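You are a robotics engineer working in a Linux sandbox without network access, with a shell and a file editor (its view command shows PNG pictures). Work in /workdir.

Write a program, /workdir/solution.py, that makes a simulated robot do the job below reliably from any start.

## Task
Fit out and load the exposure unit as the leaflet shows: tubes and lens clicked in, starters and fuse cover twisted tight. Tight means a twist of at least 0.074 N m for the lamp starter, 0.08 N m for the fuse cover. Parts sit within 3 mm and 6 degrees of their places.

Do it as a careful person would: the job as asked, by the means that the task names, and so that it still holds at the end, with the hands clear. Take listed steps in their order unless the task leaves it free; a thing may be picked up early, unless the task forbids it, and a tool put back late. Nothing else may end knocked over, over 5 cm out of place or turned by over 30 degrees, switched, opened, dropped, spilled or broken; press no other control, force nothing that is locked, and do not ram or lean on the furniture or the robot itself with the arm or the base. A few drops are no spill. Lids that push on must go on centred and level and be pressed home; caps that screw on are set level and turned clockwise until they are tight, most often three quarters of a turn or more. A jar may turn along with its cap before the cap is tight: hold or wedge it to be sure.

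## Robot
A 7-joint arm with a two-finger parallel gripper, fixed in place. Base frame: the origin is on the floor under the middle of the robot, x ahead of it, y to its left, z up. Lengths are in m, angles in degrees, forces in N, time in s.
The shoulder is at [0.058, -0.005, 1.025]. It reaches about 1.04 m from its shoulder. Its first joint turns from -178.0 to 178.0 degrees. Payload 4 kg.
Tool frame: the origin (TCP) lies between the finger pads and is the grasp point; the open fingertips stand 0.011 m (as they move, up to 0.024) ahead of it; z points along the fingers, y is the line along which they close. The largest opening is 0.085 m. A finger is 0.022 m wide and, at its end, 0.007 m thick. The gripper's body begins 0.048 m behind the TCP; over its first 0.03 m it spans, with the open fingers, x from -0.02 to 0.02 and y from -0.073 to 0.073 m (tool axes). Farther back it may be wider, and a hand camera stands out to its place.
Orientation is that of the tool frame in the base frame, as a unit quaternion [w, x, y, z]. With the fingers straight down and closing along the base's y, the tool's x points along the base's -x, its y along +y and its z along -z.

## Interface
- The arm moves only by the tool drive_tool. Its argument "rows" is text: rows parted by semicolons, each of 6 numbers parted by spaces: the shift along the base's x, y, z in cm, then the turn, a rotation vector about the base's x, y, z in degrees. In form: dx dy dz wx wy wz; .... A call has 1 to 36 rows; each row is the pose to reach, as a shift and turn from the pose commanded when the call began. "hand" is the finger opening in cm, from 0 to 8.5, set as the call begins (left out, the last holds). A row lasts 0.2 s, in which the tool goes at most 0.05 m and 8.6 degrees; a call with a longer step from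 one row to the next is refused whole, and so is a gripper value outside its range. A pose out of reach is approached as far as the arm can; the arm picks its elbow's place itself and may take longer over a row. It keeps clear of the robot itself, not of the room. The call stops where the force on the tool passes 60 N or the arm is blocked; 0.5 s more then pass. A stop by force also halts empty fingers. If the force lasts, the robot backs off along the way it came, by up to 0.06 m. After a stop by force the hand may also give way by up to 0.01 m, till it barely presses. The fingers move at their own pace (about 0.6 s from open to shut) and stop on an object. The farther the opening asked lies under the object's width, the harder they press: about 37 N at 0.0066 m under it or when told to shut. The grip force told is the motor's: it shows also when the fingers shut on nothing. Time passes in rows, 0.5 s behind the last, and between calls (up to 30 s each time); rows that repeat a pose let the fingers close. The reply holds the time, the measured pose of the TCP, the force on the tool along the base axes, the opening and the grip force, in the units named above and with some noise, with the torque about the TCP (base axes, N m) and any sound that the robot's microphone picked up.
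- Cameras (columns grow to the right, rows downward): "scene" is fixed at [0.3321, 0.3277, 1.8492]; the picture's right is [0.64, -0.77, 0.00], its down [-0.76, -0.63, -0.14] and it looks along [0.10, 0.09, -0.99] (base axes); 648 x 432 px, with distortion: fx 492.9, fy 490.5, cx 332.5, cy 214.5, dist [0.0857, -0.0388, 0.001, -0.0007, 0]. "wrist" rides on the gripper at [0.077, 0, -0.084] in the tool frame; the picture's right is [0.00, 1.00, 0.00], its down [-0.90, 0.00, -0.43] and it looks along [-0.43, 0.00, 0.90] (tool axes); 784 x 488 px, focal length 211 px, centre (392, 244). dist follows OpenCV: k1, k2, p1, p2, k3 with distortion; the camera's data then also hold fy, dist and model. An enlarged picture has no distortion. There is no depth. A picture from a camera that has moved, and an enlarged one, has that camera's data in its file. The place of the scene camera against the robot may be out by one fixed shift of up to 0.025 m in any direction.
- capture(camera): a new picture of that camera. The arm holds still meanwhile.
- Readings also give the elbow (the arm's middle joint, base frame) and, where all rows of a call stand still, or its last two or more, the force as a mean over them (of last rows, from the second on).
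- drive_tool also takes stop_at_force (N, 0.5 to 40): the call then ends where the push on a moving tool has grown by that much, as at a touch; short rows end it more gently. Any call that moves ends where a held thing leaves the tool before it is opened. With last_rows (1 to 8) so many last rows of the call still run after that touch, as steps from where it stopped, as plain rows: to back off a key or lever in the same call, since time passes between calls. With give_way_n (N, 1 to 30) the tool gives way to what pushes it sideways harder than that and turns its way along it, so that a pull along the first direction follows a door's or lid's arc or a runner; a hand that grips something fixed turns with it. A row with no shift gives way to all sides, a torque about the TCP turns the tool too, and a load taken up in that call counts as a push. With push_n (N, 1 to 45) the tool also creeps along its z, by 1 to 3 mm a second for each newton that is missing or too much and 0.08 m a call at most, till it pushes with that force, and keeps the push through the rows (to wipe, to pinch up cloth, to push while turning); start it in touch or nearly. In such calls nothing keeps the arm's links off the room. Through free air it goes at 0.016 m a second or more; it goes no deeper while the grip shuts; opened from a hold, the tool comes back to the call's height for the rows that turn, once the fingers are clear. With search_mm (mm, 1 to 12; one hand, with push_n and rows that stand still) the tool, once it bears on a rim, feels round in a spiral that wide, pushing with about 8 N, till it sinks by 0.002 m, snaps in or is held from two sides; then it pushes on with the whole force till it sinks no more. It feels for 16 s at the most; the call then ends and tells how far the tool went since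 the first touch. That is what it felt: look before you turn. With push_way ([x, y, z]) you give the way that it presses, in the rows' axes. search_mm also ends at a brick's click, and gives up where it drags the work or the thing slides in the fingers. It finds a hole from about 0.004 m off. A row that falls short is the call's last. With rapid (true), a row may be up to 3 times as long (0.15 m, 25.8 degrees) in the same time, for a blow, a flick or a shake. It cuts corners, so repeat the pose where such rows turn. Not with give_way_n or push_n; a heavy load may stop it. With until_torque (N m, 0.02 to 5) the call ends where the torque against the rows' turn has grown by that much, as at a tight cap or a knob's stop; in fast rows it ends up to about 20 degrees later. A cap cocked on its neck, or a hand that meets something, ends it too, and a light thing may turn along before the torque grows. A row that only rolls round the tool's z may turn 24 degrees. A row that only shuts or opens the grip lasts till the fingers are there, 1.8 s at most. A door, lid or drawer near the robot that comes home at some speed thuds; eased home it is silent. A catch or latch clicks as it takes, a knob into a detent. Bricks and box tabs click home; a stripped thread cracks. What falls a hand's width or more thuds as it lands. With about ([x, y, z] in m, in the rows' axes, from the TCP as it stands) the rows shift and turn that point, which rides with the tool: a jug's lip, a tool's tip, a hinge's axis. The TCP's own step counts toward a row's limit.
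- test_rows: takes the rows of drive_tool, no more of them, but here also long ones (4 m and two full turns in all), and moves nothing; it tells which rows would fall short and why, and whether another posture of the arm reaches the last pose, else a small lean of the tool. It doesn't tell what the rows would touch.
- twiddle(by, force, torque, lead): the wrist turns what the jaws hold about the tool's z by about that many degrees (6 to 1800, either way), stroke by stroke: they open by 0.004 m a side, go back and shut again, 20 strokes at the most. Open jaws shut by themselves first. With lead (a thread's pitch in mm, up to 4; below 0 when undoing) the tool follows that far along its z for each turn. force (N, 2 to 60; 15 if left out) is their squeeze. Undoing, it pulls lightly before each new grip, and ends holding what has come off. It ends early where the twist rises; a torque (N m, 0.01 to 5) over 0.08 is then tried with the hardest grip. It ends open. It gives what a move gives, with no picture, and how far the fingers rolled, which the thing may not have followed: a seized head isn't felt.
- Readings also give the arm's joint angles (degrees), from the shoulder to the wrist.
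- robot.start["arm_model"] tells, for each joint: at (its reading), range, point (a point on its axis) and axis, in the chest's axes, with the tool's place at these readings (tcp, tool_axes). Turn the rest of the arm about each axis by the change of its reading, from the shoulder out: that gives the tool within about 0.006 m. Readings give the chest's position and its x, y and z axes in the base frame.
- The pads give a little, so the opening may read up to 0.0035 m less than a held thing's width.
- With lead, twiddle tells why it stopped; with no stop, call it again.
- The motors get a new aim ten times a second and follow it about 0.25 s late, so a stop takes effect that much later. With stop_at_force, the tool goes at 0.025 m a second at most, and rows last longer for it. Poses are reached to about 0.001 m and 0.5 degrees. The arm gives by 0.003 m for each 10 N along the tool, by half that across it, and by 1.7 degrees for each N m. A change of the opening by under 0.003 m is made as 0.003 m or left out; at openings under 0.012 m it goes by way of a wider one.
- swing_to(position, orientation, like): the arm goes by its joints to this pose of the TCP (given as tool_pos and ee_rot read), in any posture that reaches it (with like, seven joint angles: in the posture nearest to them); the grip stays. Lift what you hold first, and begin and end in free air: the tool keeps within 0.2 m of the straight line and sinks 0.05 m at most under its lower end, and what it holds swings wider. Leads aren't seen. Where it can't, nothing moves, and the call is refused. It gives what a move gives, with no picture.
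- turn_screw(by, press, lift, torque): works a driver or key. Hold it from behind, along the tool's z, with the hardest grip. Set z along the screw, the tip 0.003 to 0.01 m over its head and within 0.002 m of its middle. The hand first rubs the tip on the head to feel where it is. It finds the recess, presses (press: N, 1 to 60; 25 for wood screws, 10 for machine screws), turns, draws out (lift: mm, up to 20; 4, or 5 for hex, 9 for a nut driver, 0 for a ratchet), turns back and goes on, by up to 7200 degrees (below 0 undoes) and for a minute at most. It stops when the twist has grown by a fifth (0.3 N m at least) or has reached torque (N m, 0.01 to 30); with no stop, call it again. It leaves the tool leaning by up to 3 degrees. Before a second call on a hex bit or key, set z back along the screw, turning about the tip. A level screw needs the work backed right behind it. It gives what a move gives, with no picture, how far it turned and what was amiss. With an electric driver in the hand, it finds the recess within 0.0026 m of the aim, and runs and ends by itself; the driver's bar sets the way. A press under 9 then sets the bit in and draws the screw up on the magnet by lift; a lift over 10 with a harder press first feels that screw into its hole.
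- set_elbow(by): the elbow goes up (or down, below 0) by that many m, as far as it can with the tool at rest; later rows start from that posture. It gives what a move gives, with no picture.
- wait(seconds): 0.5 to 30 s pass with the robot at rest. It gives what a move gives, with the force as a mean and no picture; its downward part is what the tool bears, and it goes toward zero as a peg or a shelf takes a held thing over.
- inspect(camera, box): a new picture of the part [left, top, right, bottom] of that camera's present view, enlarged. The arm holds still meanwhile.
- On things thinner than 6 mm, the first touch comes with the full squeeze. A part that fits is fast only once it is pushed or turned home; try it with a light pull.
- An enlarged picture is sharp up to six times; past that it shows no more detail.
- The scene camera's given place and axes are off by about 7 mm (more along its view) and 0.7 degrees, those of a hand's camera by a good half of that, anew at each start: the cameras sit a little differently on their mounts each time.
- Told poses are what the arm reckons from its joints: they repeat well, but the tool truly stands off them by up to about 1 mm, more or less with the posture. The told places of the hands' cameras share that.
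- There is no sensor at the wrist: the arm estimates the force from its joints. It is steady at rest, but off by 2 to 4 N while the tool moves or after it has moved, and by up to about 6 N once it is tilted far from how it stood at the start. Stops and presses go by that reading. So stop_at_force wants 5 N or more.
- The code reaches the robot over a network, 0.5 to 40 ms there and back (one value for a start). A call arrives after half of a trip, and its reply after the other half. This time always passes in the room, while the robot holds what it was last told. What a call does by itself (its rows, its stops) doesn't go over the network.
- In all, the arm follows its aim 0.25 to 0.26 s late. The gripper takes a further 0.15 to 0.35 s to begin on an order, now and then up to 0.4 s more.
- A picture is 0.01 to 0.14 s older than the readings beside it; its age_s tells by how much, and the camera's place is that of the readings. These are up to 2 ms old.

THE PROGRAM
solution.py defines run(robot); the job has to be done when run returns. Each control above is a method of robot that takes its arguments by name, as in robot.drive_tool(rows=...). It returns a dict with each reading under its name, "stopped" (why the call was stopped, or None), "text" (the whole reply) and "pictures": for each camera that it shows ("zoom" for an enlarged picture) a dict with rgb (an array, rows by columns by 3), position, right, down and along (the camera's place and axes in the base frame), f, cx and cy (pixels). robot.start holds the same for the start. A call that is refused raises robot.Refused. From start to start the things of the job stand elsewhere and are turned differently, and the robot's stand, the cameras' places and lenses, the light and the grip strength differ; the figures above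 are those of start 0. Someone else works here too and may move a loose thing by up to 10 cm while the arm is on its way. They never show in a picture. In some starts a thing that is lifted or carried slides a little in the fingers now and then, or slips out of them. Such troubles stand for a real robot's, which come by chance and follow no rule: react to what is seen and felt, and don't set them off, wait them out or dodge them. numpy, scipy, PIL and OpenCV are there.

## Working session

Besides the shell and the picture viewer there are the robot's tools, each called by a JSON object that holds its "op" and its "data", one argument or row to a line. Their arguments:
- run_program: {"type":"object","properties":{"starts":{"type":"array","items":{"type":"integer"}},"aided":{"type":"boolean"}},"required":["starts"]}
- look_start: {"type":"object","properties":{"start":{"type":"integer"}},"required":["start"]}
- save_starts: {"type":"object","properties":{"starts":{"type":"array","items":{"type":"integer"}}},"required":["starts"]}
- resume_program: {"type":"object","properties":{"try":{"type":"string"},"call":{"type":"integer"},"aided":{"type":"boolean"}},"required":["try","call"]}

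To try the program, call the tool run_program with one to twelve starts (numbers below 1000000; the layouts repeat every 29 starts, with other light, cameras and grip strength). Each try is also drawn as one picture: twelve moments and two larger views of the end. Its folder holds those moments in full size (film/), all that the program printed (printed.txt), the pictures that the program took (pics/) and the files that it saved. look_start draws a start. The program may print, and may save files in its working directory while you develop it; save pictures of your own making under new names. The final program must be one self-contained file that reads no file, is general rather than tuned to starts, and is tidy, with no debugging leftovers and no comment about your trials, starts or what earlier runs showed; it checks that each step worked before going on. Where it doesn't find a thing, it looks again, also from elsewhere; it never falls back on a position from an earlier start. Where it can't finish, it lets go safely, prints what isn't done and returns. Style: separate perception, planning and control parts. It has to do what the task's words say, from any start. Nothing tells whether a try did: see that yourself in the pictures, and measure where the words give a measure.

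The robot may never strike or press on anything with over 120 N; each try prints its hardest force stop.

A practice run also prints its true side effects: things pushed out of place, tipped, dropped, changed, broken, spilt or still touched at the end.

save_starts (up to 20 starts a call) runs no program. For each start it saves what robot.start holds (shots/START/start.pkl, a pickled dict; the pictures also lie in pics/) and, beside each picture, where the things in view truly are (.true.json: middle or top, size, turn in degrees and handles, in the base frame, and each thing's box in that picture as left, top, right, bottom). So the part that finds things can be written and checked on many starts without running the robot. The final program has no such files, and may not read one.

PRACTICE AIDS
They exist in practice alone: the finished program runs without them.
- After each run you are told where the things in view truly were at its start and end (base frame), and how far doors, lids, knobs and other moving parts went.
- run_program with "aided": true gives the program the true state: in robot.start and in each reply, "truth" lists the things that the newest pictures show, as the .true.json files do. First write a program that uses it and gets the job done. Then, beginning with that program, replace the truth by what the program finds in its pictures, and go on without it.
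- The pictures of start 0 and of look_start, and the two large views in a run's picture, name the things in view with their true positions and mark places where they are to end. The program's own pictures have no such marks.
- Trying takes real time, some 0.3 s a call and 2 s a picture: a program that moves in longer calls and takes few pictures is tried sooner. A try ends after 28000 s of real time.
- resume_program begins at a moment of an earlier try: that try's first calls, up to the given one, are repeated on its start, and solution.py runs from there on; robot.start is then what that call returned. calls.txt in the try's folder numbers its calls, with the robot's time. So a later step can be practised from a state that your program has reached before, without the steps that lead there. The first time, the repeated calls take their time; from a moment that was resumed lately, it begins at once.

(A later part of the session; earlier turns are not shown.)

```bash
cd /workdir; cat src/c_perception.py
```

```text
# =====================================================================================
# Perception
# =====================================================================================

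class View:
    """One picture and the camera that took it. fingers: the solids of the hand that may show in it."""

    def __init__(self, rgb, focal, centre, camera, fingers=(), tint=np.zeros(3)):
        self.rgb, self.f, self.centre = np.asarray(rgb, np.float32), focal, np.array(centre)
        self.camera, self.fingers, self.tint = camera, list(fingers), tint
        smooth = cv2.GaussianBlur(self.rgb, (0, 0), 0.8)
        level = cv2.GaussianBlur(self.rgb, (0, 0), 3) + 20
        self.slopes = [cv2.Sobel(smooth, -1, dx, 1 - dx, scale=1 / 8) / level for dx in (1, 0)]
        self.grain = max(float(np.median(length(self.slopes[0][::4, ::4]))), 0.004)

    @staticmethod
    def of(picture, mount=np.eye(4), fingers=(), tint=np.zeros(3)):
        rgb, focal, centre = picture['rgb'], picture['f'], (picture['cx'], picture['cy'])
        if 'dist' in picture:
            lens = np.array([[focal, 0, centre[0]], [0, picture.get('fy', focal), centre[1]], [0, 0, 1]])
            plain = np.array([[focal, 0, centre[0]], [0, focal, centre[1]], [0, 0, 1]])
            rgb = cv2.undistort(np.ascontiguousarray(rgb), lens, np.array(picture['dist'], float), None, plain)
        told = frame(picture['right'], picture['down'], picture['along'], np.array(picture['position']) * 1000)
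        return View(rgb, focal, centre, told @ mount, fingers, tint)

    def window(self, point, radius, pixel):
        """The neighbourhood of a point, resampled to pixels of the given size."""
        zoom, half = 1 / (pixel * self.scale(point)), int(radius / pixel)
        corner = self.project(point) * zoom - half
        source = cv2.GaussianBlur(self.rgb, (0, 0), max(0.4 / zoom, 0.3))
        rgb = cv2.warpAffine(source, np.c_[np.eye(2) * zoom, -corner], (2 * half + 1,) * 2, borderMode=cv2.BORDER_REPLICATE)
        return View(rgb, self.f * zoom, self.centre * zoom - corner, self.camera, self.fingers, self.tint)

    def colours(self, points):
        columns, rows = np.clip(np.rint(self.project(points)), 0, np.array(self.rgb.shape[1::-1]) - 1).astype(int).T
        return self.rgb[rows, columns]

    @property
    def eye(self):
        return place(self.camera)

    def project(self, points):
        p = (points - self.eye) @ self.camera[:3, :3]
        return p[..., :2] * (self.f / np.maximum(p[..., 2:], 1)) + self.centre

    def scale(self, points):
        """Pixels per mm at the points."""
        return self.f / np.maximum((points - self.eye) @ self.camera[:3, 2], 1)

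    def frames(self, points, border=3):
        pixels = self.project(points)
        return ((pixels > border) & (pixels < np.array(self.rgb.shape[1::-1]) - 1 - border)).all(-1)

    def shows(self, points, blockers=(), border=3):
        """Which of the points (one row each) are in the picture and not covered."""
        seen = self.frames(points, border)
        seen[seen] = ~hidden(self.eye, points[seen], self.fingers + list(blockers))
        return seen


def sample(image, pixels):
    """Image values at a two-dimensional array of pixel positions."""
    return cv2.remap(image, pixels.astype(np.float32), None, cv2.INTER_LINEAR, borderMode=cv2.BORDER_CONSTANT)


def hues(rgb):
    logs = np.log(rgb + 8)
    return np.stack([logs[..., 0] - logs[..., 1], logs[..., 2] - logs[..., 1], logs.mean(-1)], -1)


def paintedness(rgb, tint):
    """For each paint, how much more a colour looks like it than like the bench."""
    miss = ((hues(rgb) - tint).astype(np.float32)[..., None, :] - PAINTS[:, :3]) / PAINTS[:, 3:]
    likeness = np.exp(-0.5 * (miss * miss).sum(-1))
    backdrop = likeness[..., [BLUE, PLY, BAIZE]]
    rival = backdrop.sum(-1, keepdims=True) + 0.05 + likeness
    rival[..., [BLUE, PLY, BAIZE]] -= backdrop
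    return likeness / rival


def tint_of(views, bench):
    """The light's colour and the camera's gain, from the blue of the control panel."""
    points = apply(bench, grid(spaced(112, 200, 4), spaced(-98, 98, 4), [PANEL]))
    colours = np.vstack([view.colours(points)[view.shows(points)] for view in views])
    return np.median(hues(colours), 0) - PAINTS[BLUE, :3]


class Probe:
    """The picture's edges found across a shape's outline, within a reach."""

    def __init__(self, view, shape, pose, reach, blockers=()):
        points, tangents = shape.outline(pose, view.eye)
        seen = view.shows(points, blockers)
        self.view, self.points = view, points[seen]
        self.count = len(self.points)
        if not self.count:
            return
        pixels = view.project(self.points)
        along = view.project(self.points + tangents[seen]) - pixels
        self.weight, along = np.minimum(length(along) / 8, 1), normed(along)
        across = along[:, ::-1] * [-1, 1]
        scale = view.scale(self.points)
        self.reach = np.clip(reach * np.median(scale), 2.5, 90)
        offsets = np.arange(-np.ceil(self.reach) - 2, np.ceil(self.reach) + 2.5)
        strip = pixels[:, None] + across[:, None] * offsets[:, None]
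        gx, gy = (sum(sample(slope, strip + along[:, None] * k) for k in (-2, 0, 2)) / 3 for slope in view.slopes)
        strength = length(gx * across[:, None, :1] + gy * across[:, None, 1:])
        sideways = length(gx * along[:, None, :1] + gy * along[:, None, 1:])[:, 1:-1]
        before, here, after = strength[:, :-2], strength[:, 1:-1], strength[:, 2:]
        is_peak = (here >= before) & (here > after) & (here > 2.5 * view.grain) & (here > 1.8 * sideways)
        self.offsets = offsets[1:-1] + is_peak * 0.5 * (before - after) / np.minimum(before - 2 * here + after, -1e-6)
        self.peaks = is_peak * here / (here + 8 * view.grain)
        depthward = -((pixels - view.centre) * across).sum(1) / view.f
        self.slope = np.column_stack([across, depthward]) @ view.camera[:3, :3].T * scale[:, None]

    def motion(self, about):
        """Pixels across the outline per mm and degree that the shape moves."""
        return np.hstack([self.slope, np.radians(np.cross(self.points - about, self.slope))])

    def match(self, expected, width):
        """The best edge near each expected offset, and the trust that it deserves."""
        miss = (self.offsets - expected[:, None]) / width
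        best = (self.peaks * np.exp(-0.5 * miss ** 2)).argmax(1)
        rows = np.arange(self.count)
        return self.offsets[rows, best], self.peaks[rows, best] / (1 + 2 * miss[rows, best] ** 2) ** 2

    def tally(self, expected, width):
        """For each row of expected offsets, how much of the outline lies near an edge."""
        columns = self.peaks.shape[1]
        nearby = cv2.dilate(self.peaks.astype(np.float32), np.ones((1, 2 * int(width) + 1)))
        nearby = cv2.GaussianBlur(nearby, (0, 1), max(width / 2, 0.5)) * self.weight[:, None].astype(np.float32)
        index = np.clip(np.rint(expected + (columns - 1) / 2), 0, columns - 1).astype(np.int32)
        return nearby.ravel()[index + np.arange(self.count, dtype=np.int32) * columns].sum(1)


def search(shape, pose, views, steps, grain, blockers=()):
    """The pose, out of small steps from the given one, whose outline best lies on edges. grain: their spacing."""
    reach = length(steps[:, :3]).max() + np.radians(length(steps[:, 3:]).max()) * shape.radius + grain
    score = np.zeros(len(steps))
    for view in views:
        probe = Probe(view, shape, pose, reach, blockers)
        if probe.count:
            expected = steps.astype(np.float32) @ probe.motion(place(pose)).T.astype(np.float32)
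            score += probe.tally(expected, 0.5 * grain * np.median(view.scale(probe.points)))
    return stepped(pose, steps[score.argmax()])


def solve(probes, jacobians, stiffness, pull):
    """The parameter step that best lays the outlines on edges; the prior is stiffness @ step = pull."""
    step = np.zeros(stiffness.shape[1])
    for share in np.geomspace(1, 0.25, 10):
        A, b = stiffness.T @ stiffness, stiffness.T @ pull
        for probe, J in zip(probes, jacobians):
            offsets, trust = probe.match(J @ step, max(probe.reach * share, 1))
            weighted = J.T * (trust * probe.weight)
            A, b = A + weighted @ J, b + weighted @ offsets
        step = np.linalg.solve(A, b)
    return step


def refine(shape, pose, views, spread, reach, blockers=(), axes=np.eye(4)):
    """Fits a shape's pose to the edges in the views. spread: how far off it may be along and about the axes."""
    stiffness = np.kron(np.eye(2), axes[:3, :3].T) / np.array(spread)[:, None]
    start = pose
    for each in (reach, reach / 2, min(reach / 4, 0.8)):
        probes = [p for p in (Probe(view, shape, pose, each, blockers) for view in views) if p.count]
        pose = stepped(pose, solve(probes, [p.motion(place(pose)) for p in probes], stiffness,
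                                   stiffness @ step_between(pose, start)))
    return pose


def support(shape, pose, views, blockers=()):
    """The share of a shape's outline that lies on edges, and how many pixels of outline are seen."""
    found = total = 0
    for view in views:
        probe = Probe(view, shape, pose, 0.5, blockers)
        if probe.count:
            found += (probe.weight * np.minimum(2 * probe.match(np.zeros(probe.count), probe.reach)[1], 1)).sum()
            total += probe.weight.sum()
    return found / max(total, 1e-6), total * 8


def locate_unit(bench, views, reach, blockers=()):
    """The bench's pose as the views have it, up to a reach from the given one."""
    for span, grain in ((reach, max(reach / 6, 1)), (2, 0.7)):
        across = spaced(-span, span, grain)
        steps = grid(across, across, across[::2], [0], [0], across[::2] / 4)
        bench = search(UNIT, bench, views, steps, grain, blockers)
    spread = 0.7 if len(views) == 1 else 0.01
    return refine(UNIT, bench, views, (3, 3, 3, spread, spread, 1), 1.5, blockers)


def calibrate(bench, views, sightings):
    """Fits the bench's pose and the wrist camera's mount to each view's own sighting. Returns both."""
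    spread = np.r_[20, 20, 20, 0.01, 0.01, 5, 4, 4, 4, 1, 1, 1, np.tile([0.25] * 3 + [0.03] * 3, len(views))]
    probes = [Probe(view, UNIT, seen, 0.5) for view, seen in zip(views, sightings)]
    matches = [probe.match(np.zeros(probe.count), 1.5) for probe in probes]
    mount = np.eye(4)
    for _ in range(3):
        A, b = np.diag(spread ** -2), np.zeros(len(spread))
        b[6:12] = step_between(mount, np.eye(4)) / spread[6:12] ** 2
        for k, (view, seen, probe, (offsets, trust)) in enumerate(zip(views, sightings, probes, matches)):
            J = np.zeros((probe.count, len(spread)))
            J[:, :6] = probe.motion(place(seen))
            J[:, 6:12] = J[:, 12 + 6 * k:18 + 6 * k] = -probe.motion(view.eye) @ np.kron(np.eye(2), view.camera[:3, :3])
            expected = view.camera @ inverse(view.camera @ mount) @ bench
            weighted = J.T * (trust * probe.weight)
            A, b = A + weighted @ J, b + weighted @ (offsets - J[:, :6] @ step_between(seen, expected))
        step = np.linalg.solve(A, b)
        bench, mount = stepped(bench, step[:6]), stepped(mount, step[6:12])
    return bench, mount


def resemblance(shape, pose, views, blockers=()):
    """From 0 to 1, how well the views show the shape at this pose, by its edges and its paints."""
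    agreement, area = np.zeros(len(PAINTS)), np.zeros(len(PAINTS))
    for view in views:
        points, areas, paints = shape.skin(pose, view.eye)
        seen = view.shows(points, blockers)
        if seen.any():
            likeness = paintedness(view.colours(points[seen]), view.tint)[np.arange(seen.sum()), paints[seen]]
            agreement += np.bincount(paints[seen], likeness * areas[seen], len(PAINTS))
            area += np.bincount(paints[seen], areas[seen], len(PAINTS))
    if area.sum() < 60:
        return 0.0
    weight = np.sqrt(area) * np.where(np.arange(len(PAINTS)) == METAL, 0.3, 1)
    paint = weight @ (agreement / np.maximum(area, 1e-6)) / weight.sum()
    return support(shape, pose, views, blockers)[0] * min(0.25 + paint * 1.25, 1)


def seeds(kind, bench, views, blockers, region, on_unit):
    """Bench points near which the kind's key paints show, the likeliest first."""
    cell = 2 if kind.shape.radius < 25 else 4
    xs, ys = (np.arange(low, high, cell) for low, high in region)
    points = grid(xs, ys, [0.0])
    heights = ground(points)
    points[:, 2] = heights + {PAD: 28, GLASS: 25, SCREEN: 2}.get(kind, 14)
    world, total, count = apply(bench, points), np.zeros(len(points)), np.zeros(len(points))
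    for view in views:
        seen = np.flatnonzero(view.frames(world) & ((heights <= 0) | on_unit))
        likeness = paintedness(view.colours(world[seen]), view.tint)[:, kind.keys].sum(1)
        clear = np.ones(len(seen), bool)
        clear[likeness > 0.1] = view.shows(world[seen[likeness > 0.1]], blockers)
        total[seen] += likeness * clear
        count[seen] += clear
    level = (total / np.maximum(count, 1)).reshape(len(xs), len(ys)).astype(np.float32)
    size = int((2 if kind.square else 1.4) * kind.radius / cell) | 1
    level = cv2.blur(level, (size, size))
    if not kind.square:
        level = cv2.morphologyEx(level, cv2.MORPH_TOPHAT, np.ones((4 * size + 1,) * 2))
    level = level.ravel()
    for _ in range(2 * kind.count + 8):
        best = level.argmax()
        if level[best] < 0.1:
            return
        yield points[best]
        level[length(points[:, :2] - points[best, :2]) < max(kind.radius * 1.5, 14, kind.half * 0.5)] = 0


def evidence(window):
    """Per pixel: the likeness to each paint, then the edge strength in eight directions."""
    gx, gy = window.slopes
    edges = [length(gx * np.cos(a) + gy * np.sin(a)) for a in np.arange(8, dtype=np.float32) * np.pi / 8]
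    edges = [np.maximum(a - b, 0) / (a + 0.06) for a, b in zip(edges, edges[4:] + edges[:4])]
    return np.dstack([paintedness(window.rgb, window.tint), cv2.dilate(np.dstack(edges), np.ones((2, 2)))])


def guesses(kind, bench, seed, views, blockers, count=3):
    """The resting poses at a bench point that best fit the views."""
    pixel = float(np.clip(kind.shape.radius / 30, 0.6, 2))
    span = 66 if kind is TUBE else 14 + 0.4 * kind.radius
    offsets = grid(*[spaced(-span, span, min(2.5 * pixel, 3))] * 2, [0.0])
    centre = apply(bench, seed)
    windows = [view.window(centre, kind.shape.radius + 1.2 * span + 12, pixel) for view in views]
    maps, ranked = [evidence(window) for window in windows], []
    for turn in resting_turns(kind):
        near = offsets if kind.square else offsets[kind.shape.solids[0].distance(offsets @ turn[:3, :3]) < 9]
        spots, body = near + seed * [1, 1, 0], apply(turn, kind.shape.patches[:40, :3]) * [0.8, 0.8, 1]
        lowest = apply(turn, kind.shape.edges[:, :3])[:, 2].min()
        spots[:, 2] = (ground(spots[:, None] + body) - body[:, 2]).max(1) + body[:, 2].min() - lowest
        pose, score, weight = bench @ shift(seed) @ turn, np.zeros(len(spots)), 1e-6
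        for view, window, layers in zip(views, windows, maps):
            outline, tangents = kind.shape.outline(pose, view.eye)
            skin, areas, paints = kind.shape.skin(pose, view.eye)
            along = window.project(outline + tangents) - window.project(outline)
            directions = np.rint(np.arctan2(along[:, 1], along[:, 0]) * 8 / np.pi + 4).astype(int) % 8
            a, b = evenly(length(along), 60), evenly(areas / np.sqrt(np.bincount(paints, areas)[paints]), 60)
            points, layer = np.vstack([outline[a], skin[b]]), np.r_[directions[a] + len(PAINTS), paints[b]]
            seen = view.shows(points, blockers)
            moves = window.project(apply(bench, spots)) - window.project(centre)
            strides = np.array([1, len(layers)]) * layers.shape[2]
            index = np.rint(window.project(points[seen])).astype(int) @ strides + layer[seen]
            score += layers.take(index + (np.rint(moves).astype(int) @ strides)[:, None], mode='clip').sum(1)
            weight += 0.7 * seen.sum() + 0.3 * len(seen)
        ranked.append((score.max() / weight, bench @ shift(spots[score.argmax()]) @ turn))
    ranked.sort(key=lambda entry: -entry[0])
    DEBUG(kind,seed,ranked[:3]) #DBG
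    return [pose for score, pose in ranked[:count] if score > max(0.88 * ranked[0][0], 0.25)]


def evenly(weights, count):
    """Indices of so many samples, spread by weight."""
    return np.searchsorted(np.cumsum(weights), (np.arange(count) + 0.5) / count * weights.sum())


def settle(kind, bench, pose):
    """The pose exactly level and on the ground, if the part is about so; else None."""
    axis = pose[:3, 2]
    ideal = np.sign(axis[2]) * Z if abs(axis[2]) > 0.7 else normed(axis * [1, 1, 0])
    local = inverse(bench) @ aligning(axis, ideal, place(pose)) @ pose
    rise = ground(place(local)) + (kind.half if abs(axis[2]) > 0.7 else kind.radius - 0.2) - local[2, 3]
    if angle(axis, ideal) < 120 / kind.shape.radius and abs(rise) < 2.5:
        return bench @ shift(rise * Z) @ local
    return None


def pin_down(kind, bench, pose, views, blockers, spread=4.0):
    """Fits a part from a rough pose. Returns the pose and its resemblance."""
    twist = np.degrees(spread / kind.shape.radius)
    pose = refine(kind.shape, pose, views, [spread] * 3 + [twist] * 3, spread, blockers)
    if kind is COVER:
        pose = max((refine(kind.shape, pose @ spin(Z * a), views, (1, 1, 1, 5, 5, 10), 1, blockers) for a in (0, 15)),
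                   key=lambda each: support(kind.shape, each, views, blockers))
    score, level = resemblance(kind.shape, pose, views, blockers), settle(kind, bench, pose)
    if level is not None:
        level = refine(kind.shape, level, views, (2, 2, 0.05, 0.03, 0.03, twist), 1.2, blockers)
        level_score = resemblance(kind.shape, level, views, blockers)
        if level_score > score - 0.04:
            return level, level_score
    return pose, score


def best_views(views, point, blockers, count=3):
    seeing = [view for view in views if view.shows(point[None], blockers, 6)[0]]
    return sorted(seeing, key=lambda view: -view.scale(point) * normed(view.eye - point)[2] ** 2)[:count]


def detect(kind, wanted, bench, views, fixtures, others, region, on_unit=False):
    """Up to so many parts of a kind in a region of the bench, apart from the other things."""
    found = []
    for seed in seeds(kind, bench, views, fixtures + [s.grown(2) for t in others for s in t.solids], region, on_unit):
        point = apply(bench, seed)
        if any(gap(point[None], thing.solids) < 6 for thing in found if thing.score > 0.7):
            continue
        blockers = fixtures + [s for thing in others for s in thing.solids]
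        near = best_views(views, point, blockers)
        fits = [pin_down(kind, bench, pose, near, blockers) for pose in guesses(kind, bench, seed, near, blockers)]
        DEBUG(kind,seed,[f[::-1] for f in fits]) #DBG
        if fits:
            found.append(Thing(kind, *max(fits, key=lambda fit: fit[1])))
            found = distinct(found, others)
        if sum(thing.score > 0.72 for thing in found) >= wanted:
            break
    return found[:wanted]


def distinct(candidates, others):
    """The convincing candidates that don't take the room of a better one or of another thing."""
    kept = []
    for thing in sorted(candidates, key=lambda each: -each.score):
        inside = np.vstack([solid.grown(-3).shell(8) for solid in thing.solids])
        if thing.score > 0.45 and gap(inside, [s for other in kept + others for s in other.solids]) > 0:
            kept.append(thing)
    return kept




def rough_bench(views, centre, span, headings, cell):
    """The bench pose, level with a point and round it, at which a blue case best lies on a yellow board."""
    half = int(530 / cell)
    pattern = grid(*[np.arange(-half, half + 1) * cell] * 2, [0.0])
    axis = np.arange(-int(span / cell) - half, int(span / cell) + half + 1) * cell
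    layers, ranked = [], []
    for level in (PANEL, 0):
        points = centre + grid(axis, axis, [level])
        total, count = np.zeros(len(points)), np.zeros(len(points))
        for view in views:
            seen = view.frames(points)
            red, blue, _ = (hues(view.colours(points[seen])) - np.median(hues(view.rgb[::8, ::8]), (0, 1))).T
            total[seen] += np.clip(blue - red, -0.25, 0.25)
            count[seen] += 1
        layers.append((total / np.maximum(count, 1)).reshape(len(axis), -1).astype(np.float32))
    for turn in headings:
        surface = ground(apply(spin(-Z * turn), pattern)).reshape(2 * half + 1, -1)
        case, board = (np.float32(surface == level) for level in (PANEL, 0))
        score = (cv2.matchTemplate(layers[0], case / case.sum(), cv2.TM_CCORR)
                 - cv2.matchTemplate(layers[1], board / board.sum(), cv2.TM_CCORR))
        at = axis[half + np.array(np.unravel_index(score.argmax(), score.shape))]
        ranked.append((score.max(), shift(centre + np.r_[at, 0]) @ spin(Z * turn)))
    return max(ranked, key=lambda entry: entry[0])[1]


def sight_bench(bench, views):
    """The bench's pose from wide wrist views, some cm and degrees from the given one, and how well it fits."""
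    headings = heading(bench[:3, 0]) + np.arange(-8, 9, 1.5)
    fits = [locate_unit(rough_bench(views, place(bench) + Z * rise, 120, headings, 5), views, 12) for rise in range(-48, 49, 16)]
    supports = [support(UNIT, fit, views)[0] for fit in fits]
    return fits[np.argmax(supports)], max(supports)
```

```bash
cd /workdir; cat src/d_planning.py
```

```text
# =====================================================================================
# Planning
# =====================================================================================

SHOULDER = np.array([60.0, 0, 1025])
UPPER_ARM, FOREARM, WRIST = 420.8, 314.3, 309.5
DOWN = spin(X * 180)
STAND_OFF, HOVER = 45, 14
TWIST_STEP = 15


class Seat:
    """Where a part belongs in the bench frame. depth: how far it goes in. torque: the twist that locks it."""

    def __init__(self, kind, at, depth, clicks=False, torque=0.0, pitch=0.0, turn=0, slack=0):
        self.kind, self.pose = kind, shift(at) @ spin(Y * 90 * (kind is TUBE))
        self.depth, self.clicks, self.slack = depth, clicks, slack
        self.torque, self.pitch, self.turn = torque, pitch, turn

    @property
    def thread(self):
        return self.pitch * self.turn / 360


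SEATS = [*(Seat(TUBE, (0, y, 26), 18, clicks=True) for y in CLIP_ROWS),
         *(Seat(STARTER, (*at, 65), 8.5, torque=0.074, pitch=4, turn=90) for at in SOCKETS),
         Seat(FUSE, (*POST, 67), 24.5, slack=5), Seat(LENS, (*STUB, 58), 9, clicks=True),
         Seat(COVER, (*POST, 78), 23, torque=0.08, pitch=2, turn=720),
         Seat(GLASS, (0, 0, 56.5), 7), Seat(SCREEN, (0, 0, 64.2), 14), Seat(PAD, (0, 0, 90.2), 24),
         Seat(RING, (0, 0, 89), 46.5), Seat(RING, (0, 0, 105), 30.5)]


class World:
    """What is known of the bench and the things on it."""

    def __init__(self, bench):
        self.bench, self.things = bench, []

    @property
    def fixtures(self):
        return moved(UNIT.solids + BOARD.solids[:2], self.bench)

    def others(self, thing):
        return [other for other in self.things if other is not thing]

    def blockers(self, without=None):
        return self.fixtures + [solid for thing in self.others(without) for solid in thing.solids]

    def obstacles(self, without=None):
        return self.blockers(without) + moved(BOARD.solids[2:] + [TABLE_TOP] + KEEP_OUT, self.bench)


def posture(tools):
    """The distance from shoulder to wrist and the seven joint angles, with the elbow up."""
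    x, z = tools[..., :3, 0], tools[..., :3, 2]
    way = tools[..., :3, 3] - z * WRIST - SHOULDER
    span, along, side = length(way), normed(way), normed(np.cross(Z, way))
    bend = np.arccos(np.clip((span ** 2 + FOREARM ** 2 - UPPER_ARM ** 2) / (2 * span * FOREARM), -1, 1))[..., None]
    forearm = along * np.cos(bend) - np.cross(along, side) * np.sin(bend)
    upper_arm, hinge = normed(way - forearm * FOREARM), normed(np.cross(forearm, z))
    joints = [np.arctan2(way[..., 1], way[..., 0]), np.arctan2(dot(upper_arm, np.cross(side, Z)), upper_arm[..., 2]),
              0 * span, np.arccos(np.clip(dot(upper_arm, forearm), -1, 1)),
              -np.arctan2(dot(z, side), dot(z, np.cross(side, forearm))), np.arccos(np.clip(dot(z, forearm), -1, 1)),
              np.arctan2(dot(x, hinge), dot(x, np.cross(z, hinge)))]
    return span, np.degrees(np.stack(joints, -1))


def ramp(value, easy, limit):
    """A cost that is 0 up to the easy value, 1 at the limit and endless beyond it."""
    share = np.maximum((value - easy) / (limit - easy), 0)
    return np.where(share > 1, np.inf, share ** 2)


def strain(tools):
    span, joints = posture(tools)
    swivel, bend, roll = np.abs(np.moveaxis(joints[..., 4:], -1, 0))
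    return (ramp(span, 680, 720) + ramp(span, 350, 285) + ramp(swivel, 45, 100) + ramp(bend, 35, 15)
            + ramp(bend, 92, 110) + ramp(roll, 100, 150))


def tilt(tools):
    return np.degrees(np.arccos(np.clip(-tools[..., 2, 2], -1, 1)))


def hand_cloud(opening, closed=None):
    """Points on the hand; with the finger tips also where they stand when closed to the second opening."""
    sections = [(opening, back) for back in (0, 3, 7, 13, 20, 28, 38, 49, 62, 78)] + [(closed or opening, 0)]
    points = []
    for width, back in sections:
        wide, thick = np.interp(back, [38, 49], [11, 19.5]), np.interp(back, [0, 7, 49, 78], [7, 12, 31, 31 + (85 - width) / 5])
        level = finger_lead(width) + 11 - back
        points.append(Solid.box((-wide, wide), (width / 2, width / 2 + thick), (level, level)).shell(6 + back / 12))
    points = np.vstack(points)
    return np.vstack([points, points * [1, -1, 1], BODY_CLOUD])


BODY_CLOUD = np.vstack([solid.shell(40 if solid.is_round else 18) for solid in HAND_BODY])


def clearances(cloud, tools, solids, enough=10.0):
    """For each tool pose and solid, the room between them; the hand's body counts as a little bigger than it is."""
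    points = (cloud @ tools[:, :3, :3].transpose(0, 2, 1) + tools[:, None, :3, 3]).reshape(-1, 3)
    allowance = np.clip(-0.06 * cloud[:, 2], 0, 6)
    room = np.full((len(tools), len(solids)), enough)
    extents = [np.abs(solid.pose[:3, :3]) @ solid.half + enough + 6 for solid in solids]
    for k, (solid, extent) in enumerate(zip(solids, extents)):
        near = np.flatnonzero(points[:, 2] < solid.pose[2, 3] + extent[2])
        for axis in (0, 1):
            near = near[np.abs(points[near, axis] - solid.pose[axis, 3]) < extent[axis]]
        np.minimum.at(room[:, k], near // len(cloud), solid.distance(points[near]) - allowance[near % len(cloud)])
    return room


def awkwardness(cloud, tools, obstacles, steepest):
    """The cost of working at each of the tool poses: for lean, reach and nearness to things."""
    cost = 1.5 * ramp(tilt(tools), 0, steepest) + strain(tools)
    cost += np.maximum(strain(shift(40 * Z) @ tools), strain(tools @ shift(-STAND_OFF * Z)))
    flat, tools = cost.reshape(-1), tools.reshape(-1, 4, 4)
    for points in (cloud[cloud[:, 2] > cloud[:, 2].max() - 2], cloud):
        open_ones = np.flatnonzero(np.isfinite(flat))
        for batch in np.array_split(open_ones, len(open_ones) * len(points) // 200000 + 1):
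            room = clearances(points, tools[batch], obstacles)
            flat[batch] += np.where(room.min(1) < 0.8, np.inf, (points is cloud) * (2 / np.maximum(room, 0.8) - 0.2).sum(1))
    return cost


class Grips:
    """The ways to hold a kind of part: tool poses in the part's frame, with their costs.

    face: the points (x, z) that the pads may bear on. noses: how far down the part the pads may reach.
    bites: how far they may reach past the part's axis.
    """

    def __init__(self, width, face, noses, slants, bites=(), sides=(np.eye(4),), balance=None):
        self.width, tip = width, finger_lead(width) + 11
        face, tools, holds, offsets = np.insert(face, 1, 0, axis=1), [], [], []
        for slant in slants:
            sine, cosine = np.sin(np.radians(slant)), np.cos(np.radians(slant))
            for nose in noses:
                for bite in [11 * cosine + 5 * sine] + list(bites) * (slant >= 25):
                    tool = shift(11 * cosine - bite, 0, nose + 11 * sine) @ spin(Y * slant) @ DOWN @ shift(-tip * Z)
                    for side in sides:
                        flipped = side[2, 2] < 0
                        x, _, z = apply(inverse(tool), face * (-1 if flipped else 1)).T
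                        bearing = np.clip(np.min([11 - np.abs(x), tip - z, z - tip + 37], 0) / 2.5, 0, 1)
                        for roll in (0, 180):
                            tools.append(side @ tool @ spin(Z * roll))
                            holds.append(bearing.sum())
                            offsets.append(0 if balance is None else bearing @ face[:, balance] / max(bearing.sum(), 1))
        holds = np.array(holds) / min(max(holds), 16 * len(set(face[:, 0])))
        costs = 2.5 * ramp(holds, 1, 0.2) + (np.array(offsets) / 6) ** 2
        self.tools, self.costs = np.array(tools)[np.isfinite(costs)], costs[np.isfinite(costs)]


def axis_line(low, high):
    return grid([0.0], np.arange(low, high + 0.5))


def bar_face(low, high):
    return grid(np.arange(-20, 21, 2.0), np.arange(low, high + 0.5))


ANY_SLANT, EITHER_END = [0, 8, 16, 24, 31, 38, 45, 52, 60, 75, 90], [np.eye(4), spin(Y * 180)]
GRIPS = {
    TUBE: Grips(15.8, axis_line(-30, 30), [-11], [90, 80, 70, 60], [6.3, 8.5], balance=2),
    STARTER: Grips(21.2, axis_line(-15, 15), [-11, -5, -1, 4], ANY_SLANT, [6, 8.5], EITHER_END),
    FUSE: Grips(10.2, axis_line(-18, 18), [-11, -4, 2, 5, 8], ANY_SLANT, [3.4, 4.1]),
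    LENS: Grips(21, axis_line(-10, 2), [-14, -8, -6.5, -4.5], ANY_SLANT, [6, 8.5], EITHER_END),
    COVER: Grips(27, axis_line(-14, 13), [-11, -6, -1], ANY_SLANT, [8.5, 11], EITHER_END),
    RING: Grips(52, axis_line(-8, 8), [-6, -4], ANY_SLANT[:-2]),
    PAD: Grips(14, axis_line(-6, 34), [4, 12], ANY_SLANT[:6], sides=[spin(Z * a) for a in range(0, 90, 15)]),
    GLASS: Grips(14, bar_face(-4, 8), [-3.5, -0.5], ANY_SLANT[:5], balance=0,
                 sides=[spin(Z * a) @ shift(90 * Y) @ spin(Z * b) for a in range(0, 360, 90) for b in (0, 180)]),
    SCREEN: Grips(18, bar_face(-9, 13), [-8, -2, 2.5], ANY_SLANT[:6], balance=0,
                  sides=[shift(71 * Y) @ spin(Z * b) for b in (0, 180)])}


def likenesses(kind, pose):
    """The poses in which a part looks and fits the same, in anticlockwise order about its axis."""
    if not kind.square:
        axis = pose[:3, 2]
        side = normed(np.cross(Z, axis)) if abs(axis[2]) < 0.999 else pose[:3, 1]
        pose = frame(np.cross(side, axis), side, axis, place(pose))
    step = 360 if kind is GLASS else 90 if kind.square else 7.5 if kind is TUBE else TWIST_STEP
    return np.array([pose @ end @ spin(Z * a) for end in EITHER_END[:1 + (kind in REVERSIBLE)]
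                     for a in np.arange(0, 360, step)])


class Move:
    """One pick and place. start and goal are poses of the part, grip is the tool's pose in the part's frame."""

    def __init__(self, thing, start, grip, goal, seat, cost):
        self.thing, self.start, self.grip, self.goal, self.seat, self.cost = thing, start, grip, goal, seat, cost


class Planner:
    """Finds the next move for one thing; for one that is in the hand, with the grip that it has."""

    def __init__(self, world, thing, grip=None):
        self.world, self.thing, self.kind = world, thing, thing.kind
        self.obstacles, grips = world.obstacles(thing), GRIPS[thing.kind]
        self.cloud = hand_cloud(grips.width + 8, grips.width)
        if grip is not None:
            self.grips, self.costs, self.starts = grip[None], np.zeros(1), thing.pose[None]
            return
        starts = likenesses(self.kind, thing.pose)
        costs = awkwardness(self.cloud, starts @ grips.tools[:, None], self.obstacles, 62) + grips.costs[:, None]
        usable = np.isfinite(costs.min(1))
        self.grips, self.costs, self.starts = grips.tools[usable], costs.min(1)[usable], starts[costs.argmin(1)[usable]]

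    def move_to(self, pose, seat=None):
        """The cheapest move to a pose, or None."""
        goals = likenesses(self.kind, pose)
        twisted = seat is not None and seat.torque > 0
        tools = shift(Z * (seat.slack if seat else 0)) @ goals @ self.grips[:, None]
        costs = awkwardness(self.cloud, tools, self.obstacles, 33 if twisted else 62)
        if twisted:
            ahead = np.maximum.accumulate([np.roll(costs, k, 1) for k in range(9)])
            costs = np.minimum(ahead[8], ahead[3] + 1.5)
        costs = costs + self.costs[:, None]
        if not np.isfinite(costs).any():
            return None
        grip, goal = np.unravel_index(costs.argmin(), costs.shape)
        return Move(self.thing, self.starts[grip], self.grips[grip], goals[goal], seat, costs.min())

    def free_spots(self, count):
        """Roomy places on the board, within easy reach and not far from the thing."""
        size = self.kind.shape.radius
        spots = apply(self.world.bench, grid(*(spaced(low + size + 20, high - size - 20, 12) for low, high in (BOARD_X, BOARD_Y)), [0]))
        room = gap(spots[:, None] + Z * 14, [s for s in self.obstacles if gap(s.pose[None, :3, 3], [Solid(self.world.bench, (2e3, 2e3, 0.1))]) > 0
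                                            and place(s.pose)[2] > place(self.world.bench)[2]]) - size
        cost = (2 * ramp(room, 70, 10) + length(spots - place(self.thing.pose)) / 300
                + ramp(np.abs(length((spots - SHOULDER)[:, :2]) - 560), 60, 200))
        for _ in range(count):
            best = cost.argmin()
            if np.isfinite(cost[best]):
                yield spots[best]
            cost[length(spots - spots[best]) < 55] = np.inf

    def standing(self):
        """Moves that stand the thing upright on a free spot."""
        if self.kind is not TUBE:
            for spot in self.free_spots(4):
                yield self.move_to(shift(spot + Z * self.kind.half - place(self.world.bench)) @ self.world.bench)

    def lying(self):
        """Moves that lay the thing on a free spot, with its top where a leaning hand can get at it."""
        if not self.kind.square:
            for spot in self.free_spots(3):
                for turn in (115, 150, 210, 245):
                    pose = shift(spot + Z * self.kind.radius) @ spin(Z * (heading(spot - SHOULDER) + turn)) @ spin(Y * 90)
                    move = self.move_to(pose)
                    if move:
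                        tools = pose @ spin(Y * -45) @ DOWN @ np.array([shift(-20 * Z) @ spin(Z * a) for a in (0, 180)])
                        move.cost += min(awkwardness(self.cloud, tools, self.obstacles[:0] + [s for s in self.obstacles if place(s.pose)[2] > place(self.world.bench)[2]], 62).min(), 6)
                        yield move

    def toward(self, seat):
        """The move into the seat or else, where that is awkward, one to where the thing can be gripped better."""
        upright = self.kind is not TUBE and (abs if self.kind in REVERSIBLE else float)(self.thing.pose[2, 2]) > 0.85
        direct = self.move_to(self.world.bench @ seat.pose, seat)
        if direct and (upright or direct.cost < 6):
            return direct
        staged = cheapest(self.standing())
        if staged:
            staged.cost += 3
        move = cheapest([direct, staged]) or cheapest(self.lying())
        return move

    def aside(self):
        return cheapest(self.standing()) or cheapest(self.lying())


def cheapest(moves):
    return min(filter(None, moves), key=lambda move: move.cost, default=None)


def widest_opening(tool, width, obstacles):
    """The finger opening for a grip: wide, as far as there is room."""
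    for opening in np.minimum(width + np.array([24, 18, 13]), 85):
        if clearances(hand_cloud(opening), (tool @ shift(-2 * Z))[None], obstacles).min() > 2.5:
            return opening
    return width + 9


def twist_range(tool, axis_point, width, obstacles):
    """How far the hand can turn clockwise, and anticlockwise, about an upright axis."""
    cloud, angles = hand_cloud(width + 8, width), np.arange(5, 305, 5)
    limits = []
    for way in (-1, 1):
        tools = np.array([spin(Z * way * a, axis_point) @ tool for a in angles])
        free = np.isfinite(strain(tools)) & (clearances(cloud, tools, obstacles).min(1) > 0.5)
        limits.append(5 * np.argmin(np.r_[free, False]))
    return limits


def leaning(lean, facing):
    """The tool pointing down with the camera toward a heading, then leant by a rotation vector."""
    return spin(lean) @ spin(Z * facing) @ DOWN


def attitude(tool, last_joint):
    """The lean and the heading of a tool pose; the heading counts whole turns as the last joint does."""
    lean = normed(np.cross(-Z, tool[:3, 2])) * tilt(tool)
    near = heading(place(tool) - tool[:3, 2] * WRIST - SHOULDER) + last_joint
    return lean, near + wrapped(heading((spin(-lean) @ tool)[:3, 0]) - near)


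def eased(tool):
    """The tool leant about its TCP until the wrist is neither too far from the shoulder nor too near."""
    for _ in range(40):
        span = posture(tool)[0]
        if 280 <= span <= 721:
            break
        tool = spin(normed(np.cross(place(tool) - SHOULDER, Z)) * np.sign(span - 500), place(tool)) @ tool
    return tool


def straight(start, goal, pace, swing=8.0):
    """Poses along the straight way, at most so many mm and degrees apart."""
    step = step_between(start, goal)
    count = int(max(length(step[:3]) / pace, length(step[3:]) / swing)) + 1
    return [stepped(start, step * k / count) for k in range(1, count + 1)]


def route(start, last_joint, goal, cloud, obstacles, pace):
    """Poses that lead up, across at the lowest safe height, and down."""
    ends = np.array([np.r_[place(tool), *lean, facing] for tool, (lean, facing) in
                     ((start, attitude(start, last_joint)), (goal, attitude(goal, posture(goal)[1][6])))])
    way = ends[1] - ends[0]
    count = int(max(length(way[:3]) / pace, (length(way[3:6]) + abs(way[6])) / 7.5)) + 1
    line = [shift(row[:3]) @ leaning(row[3:6], row[6]) for row in np.linspace(*ends, count + 1)]
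    for level in ends[:, 2].min() + np.arange(0, 400, 12):
        across = [eased(shift(Z * max(level - tool[2, 3], 0)) @ tool) for tool in line]
        dense = [pose for a, b in zip(across, across[1:]) for pose in straight(a, b, 14, 4)]
        if clearances(cloud, np.array(across[:1] + dense), obstacles, 11.0).min() > 10:
            break
    poses = straight(start, across[0], 20) * (1 + 0)
    poses += poses[-1:] + [pose for a, b in zip(across, across[1:]) for pose in straight(a, b, 45)]
    return poses + poses[-1:] + straight(across[-1], goal, 14)


def viewpoint(target, eye, mount, present, obstacles, cloud, facing=None):
    """A tool pose that brings the wrist camera near the given eye point, with the target well in view."""
    outward = heading(target - SHOULDER)
    leans = [lean for lean in grid(*[np.arange(-48, 49, 12)] * 2, [0]) if length(lean) < 62]
    facings = outward + np.arange(-135, 136, 22.5) if facing is None else facing + np.arange(-45, 46, 15)
    turns = np.array([spin(lean) for lean in leans])[:, None] @ np.array([leaning(0 * Z, f) for f in facings])
    inward = -spin(Z * outward)[:3, 0]
    offsets = np.array([inward * a + Z * b for a in (0, 30, 60, 100, 150, 220, -40, -90) for b in (0, 35, 70)])
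    tools = np.repeat(turns[None], len(offsets), 0)
    tools[..., :3, 3] = (eye + offsets)[:, None, None] - turns[..., :3, :3] @ place(mount)
    ray = np.einsum('o...ij,oi->o...j', tools[..., :3, :3], normed(target - eye - offsets))
    cost = (strain(tools) + 0.5 * ramp(tilt(tools), 0, 62) + (length(offsets) / 40)[:, None, None]
            + ramp(np.abs(ray[..., 0]), 0, 0.2) + ramp(np.abs(ray[..., 1]), 0, 0.6) + ramp(ray[..., 2], 0.7, 0.6))
    if facing is None:
        cost += 0.6 * (1 - tools[..., :3, 0] @ present[:3, 0])
    else:
        cost += ((facings - facing) / 20) ** 2
    tools = tools.reshape(-1, 4, 4)[np.argsort(cost, None)[:min(np.isfinite(cost).sum(), 600)]]
    for batch in np.array_split(tools, 20):
        clear = batch[clearances(cloud, batch, obstacles, 16.0).min(1) > 15]
        if len(clear):
            return clear[0]
    return None
```

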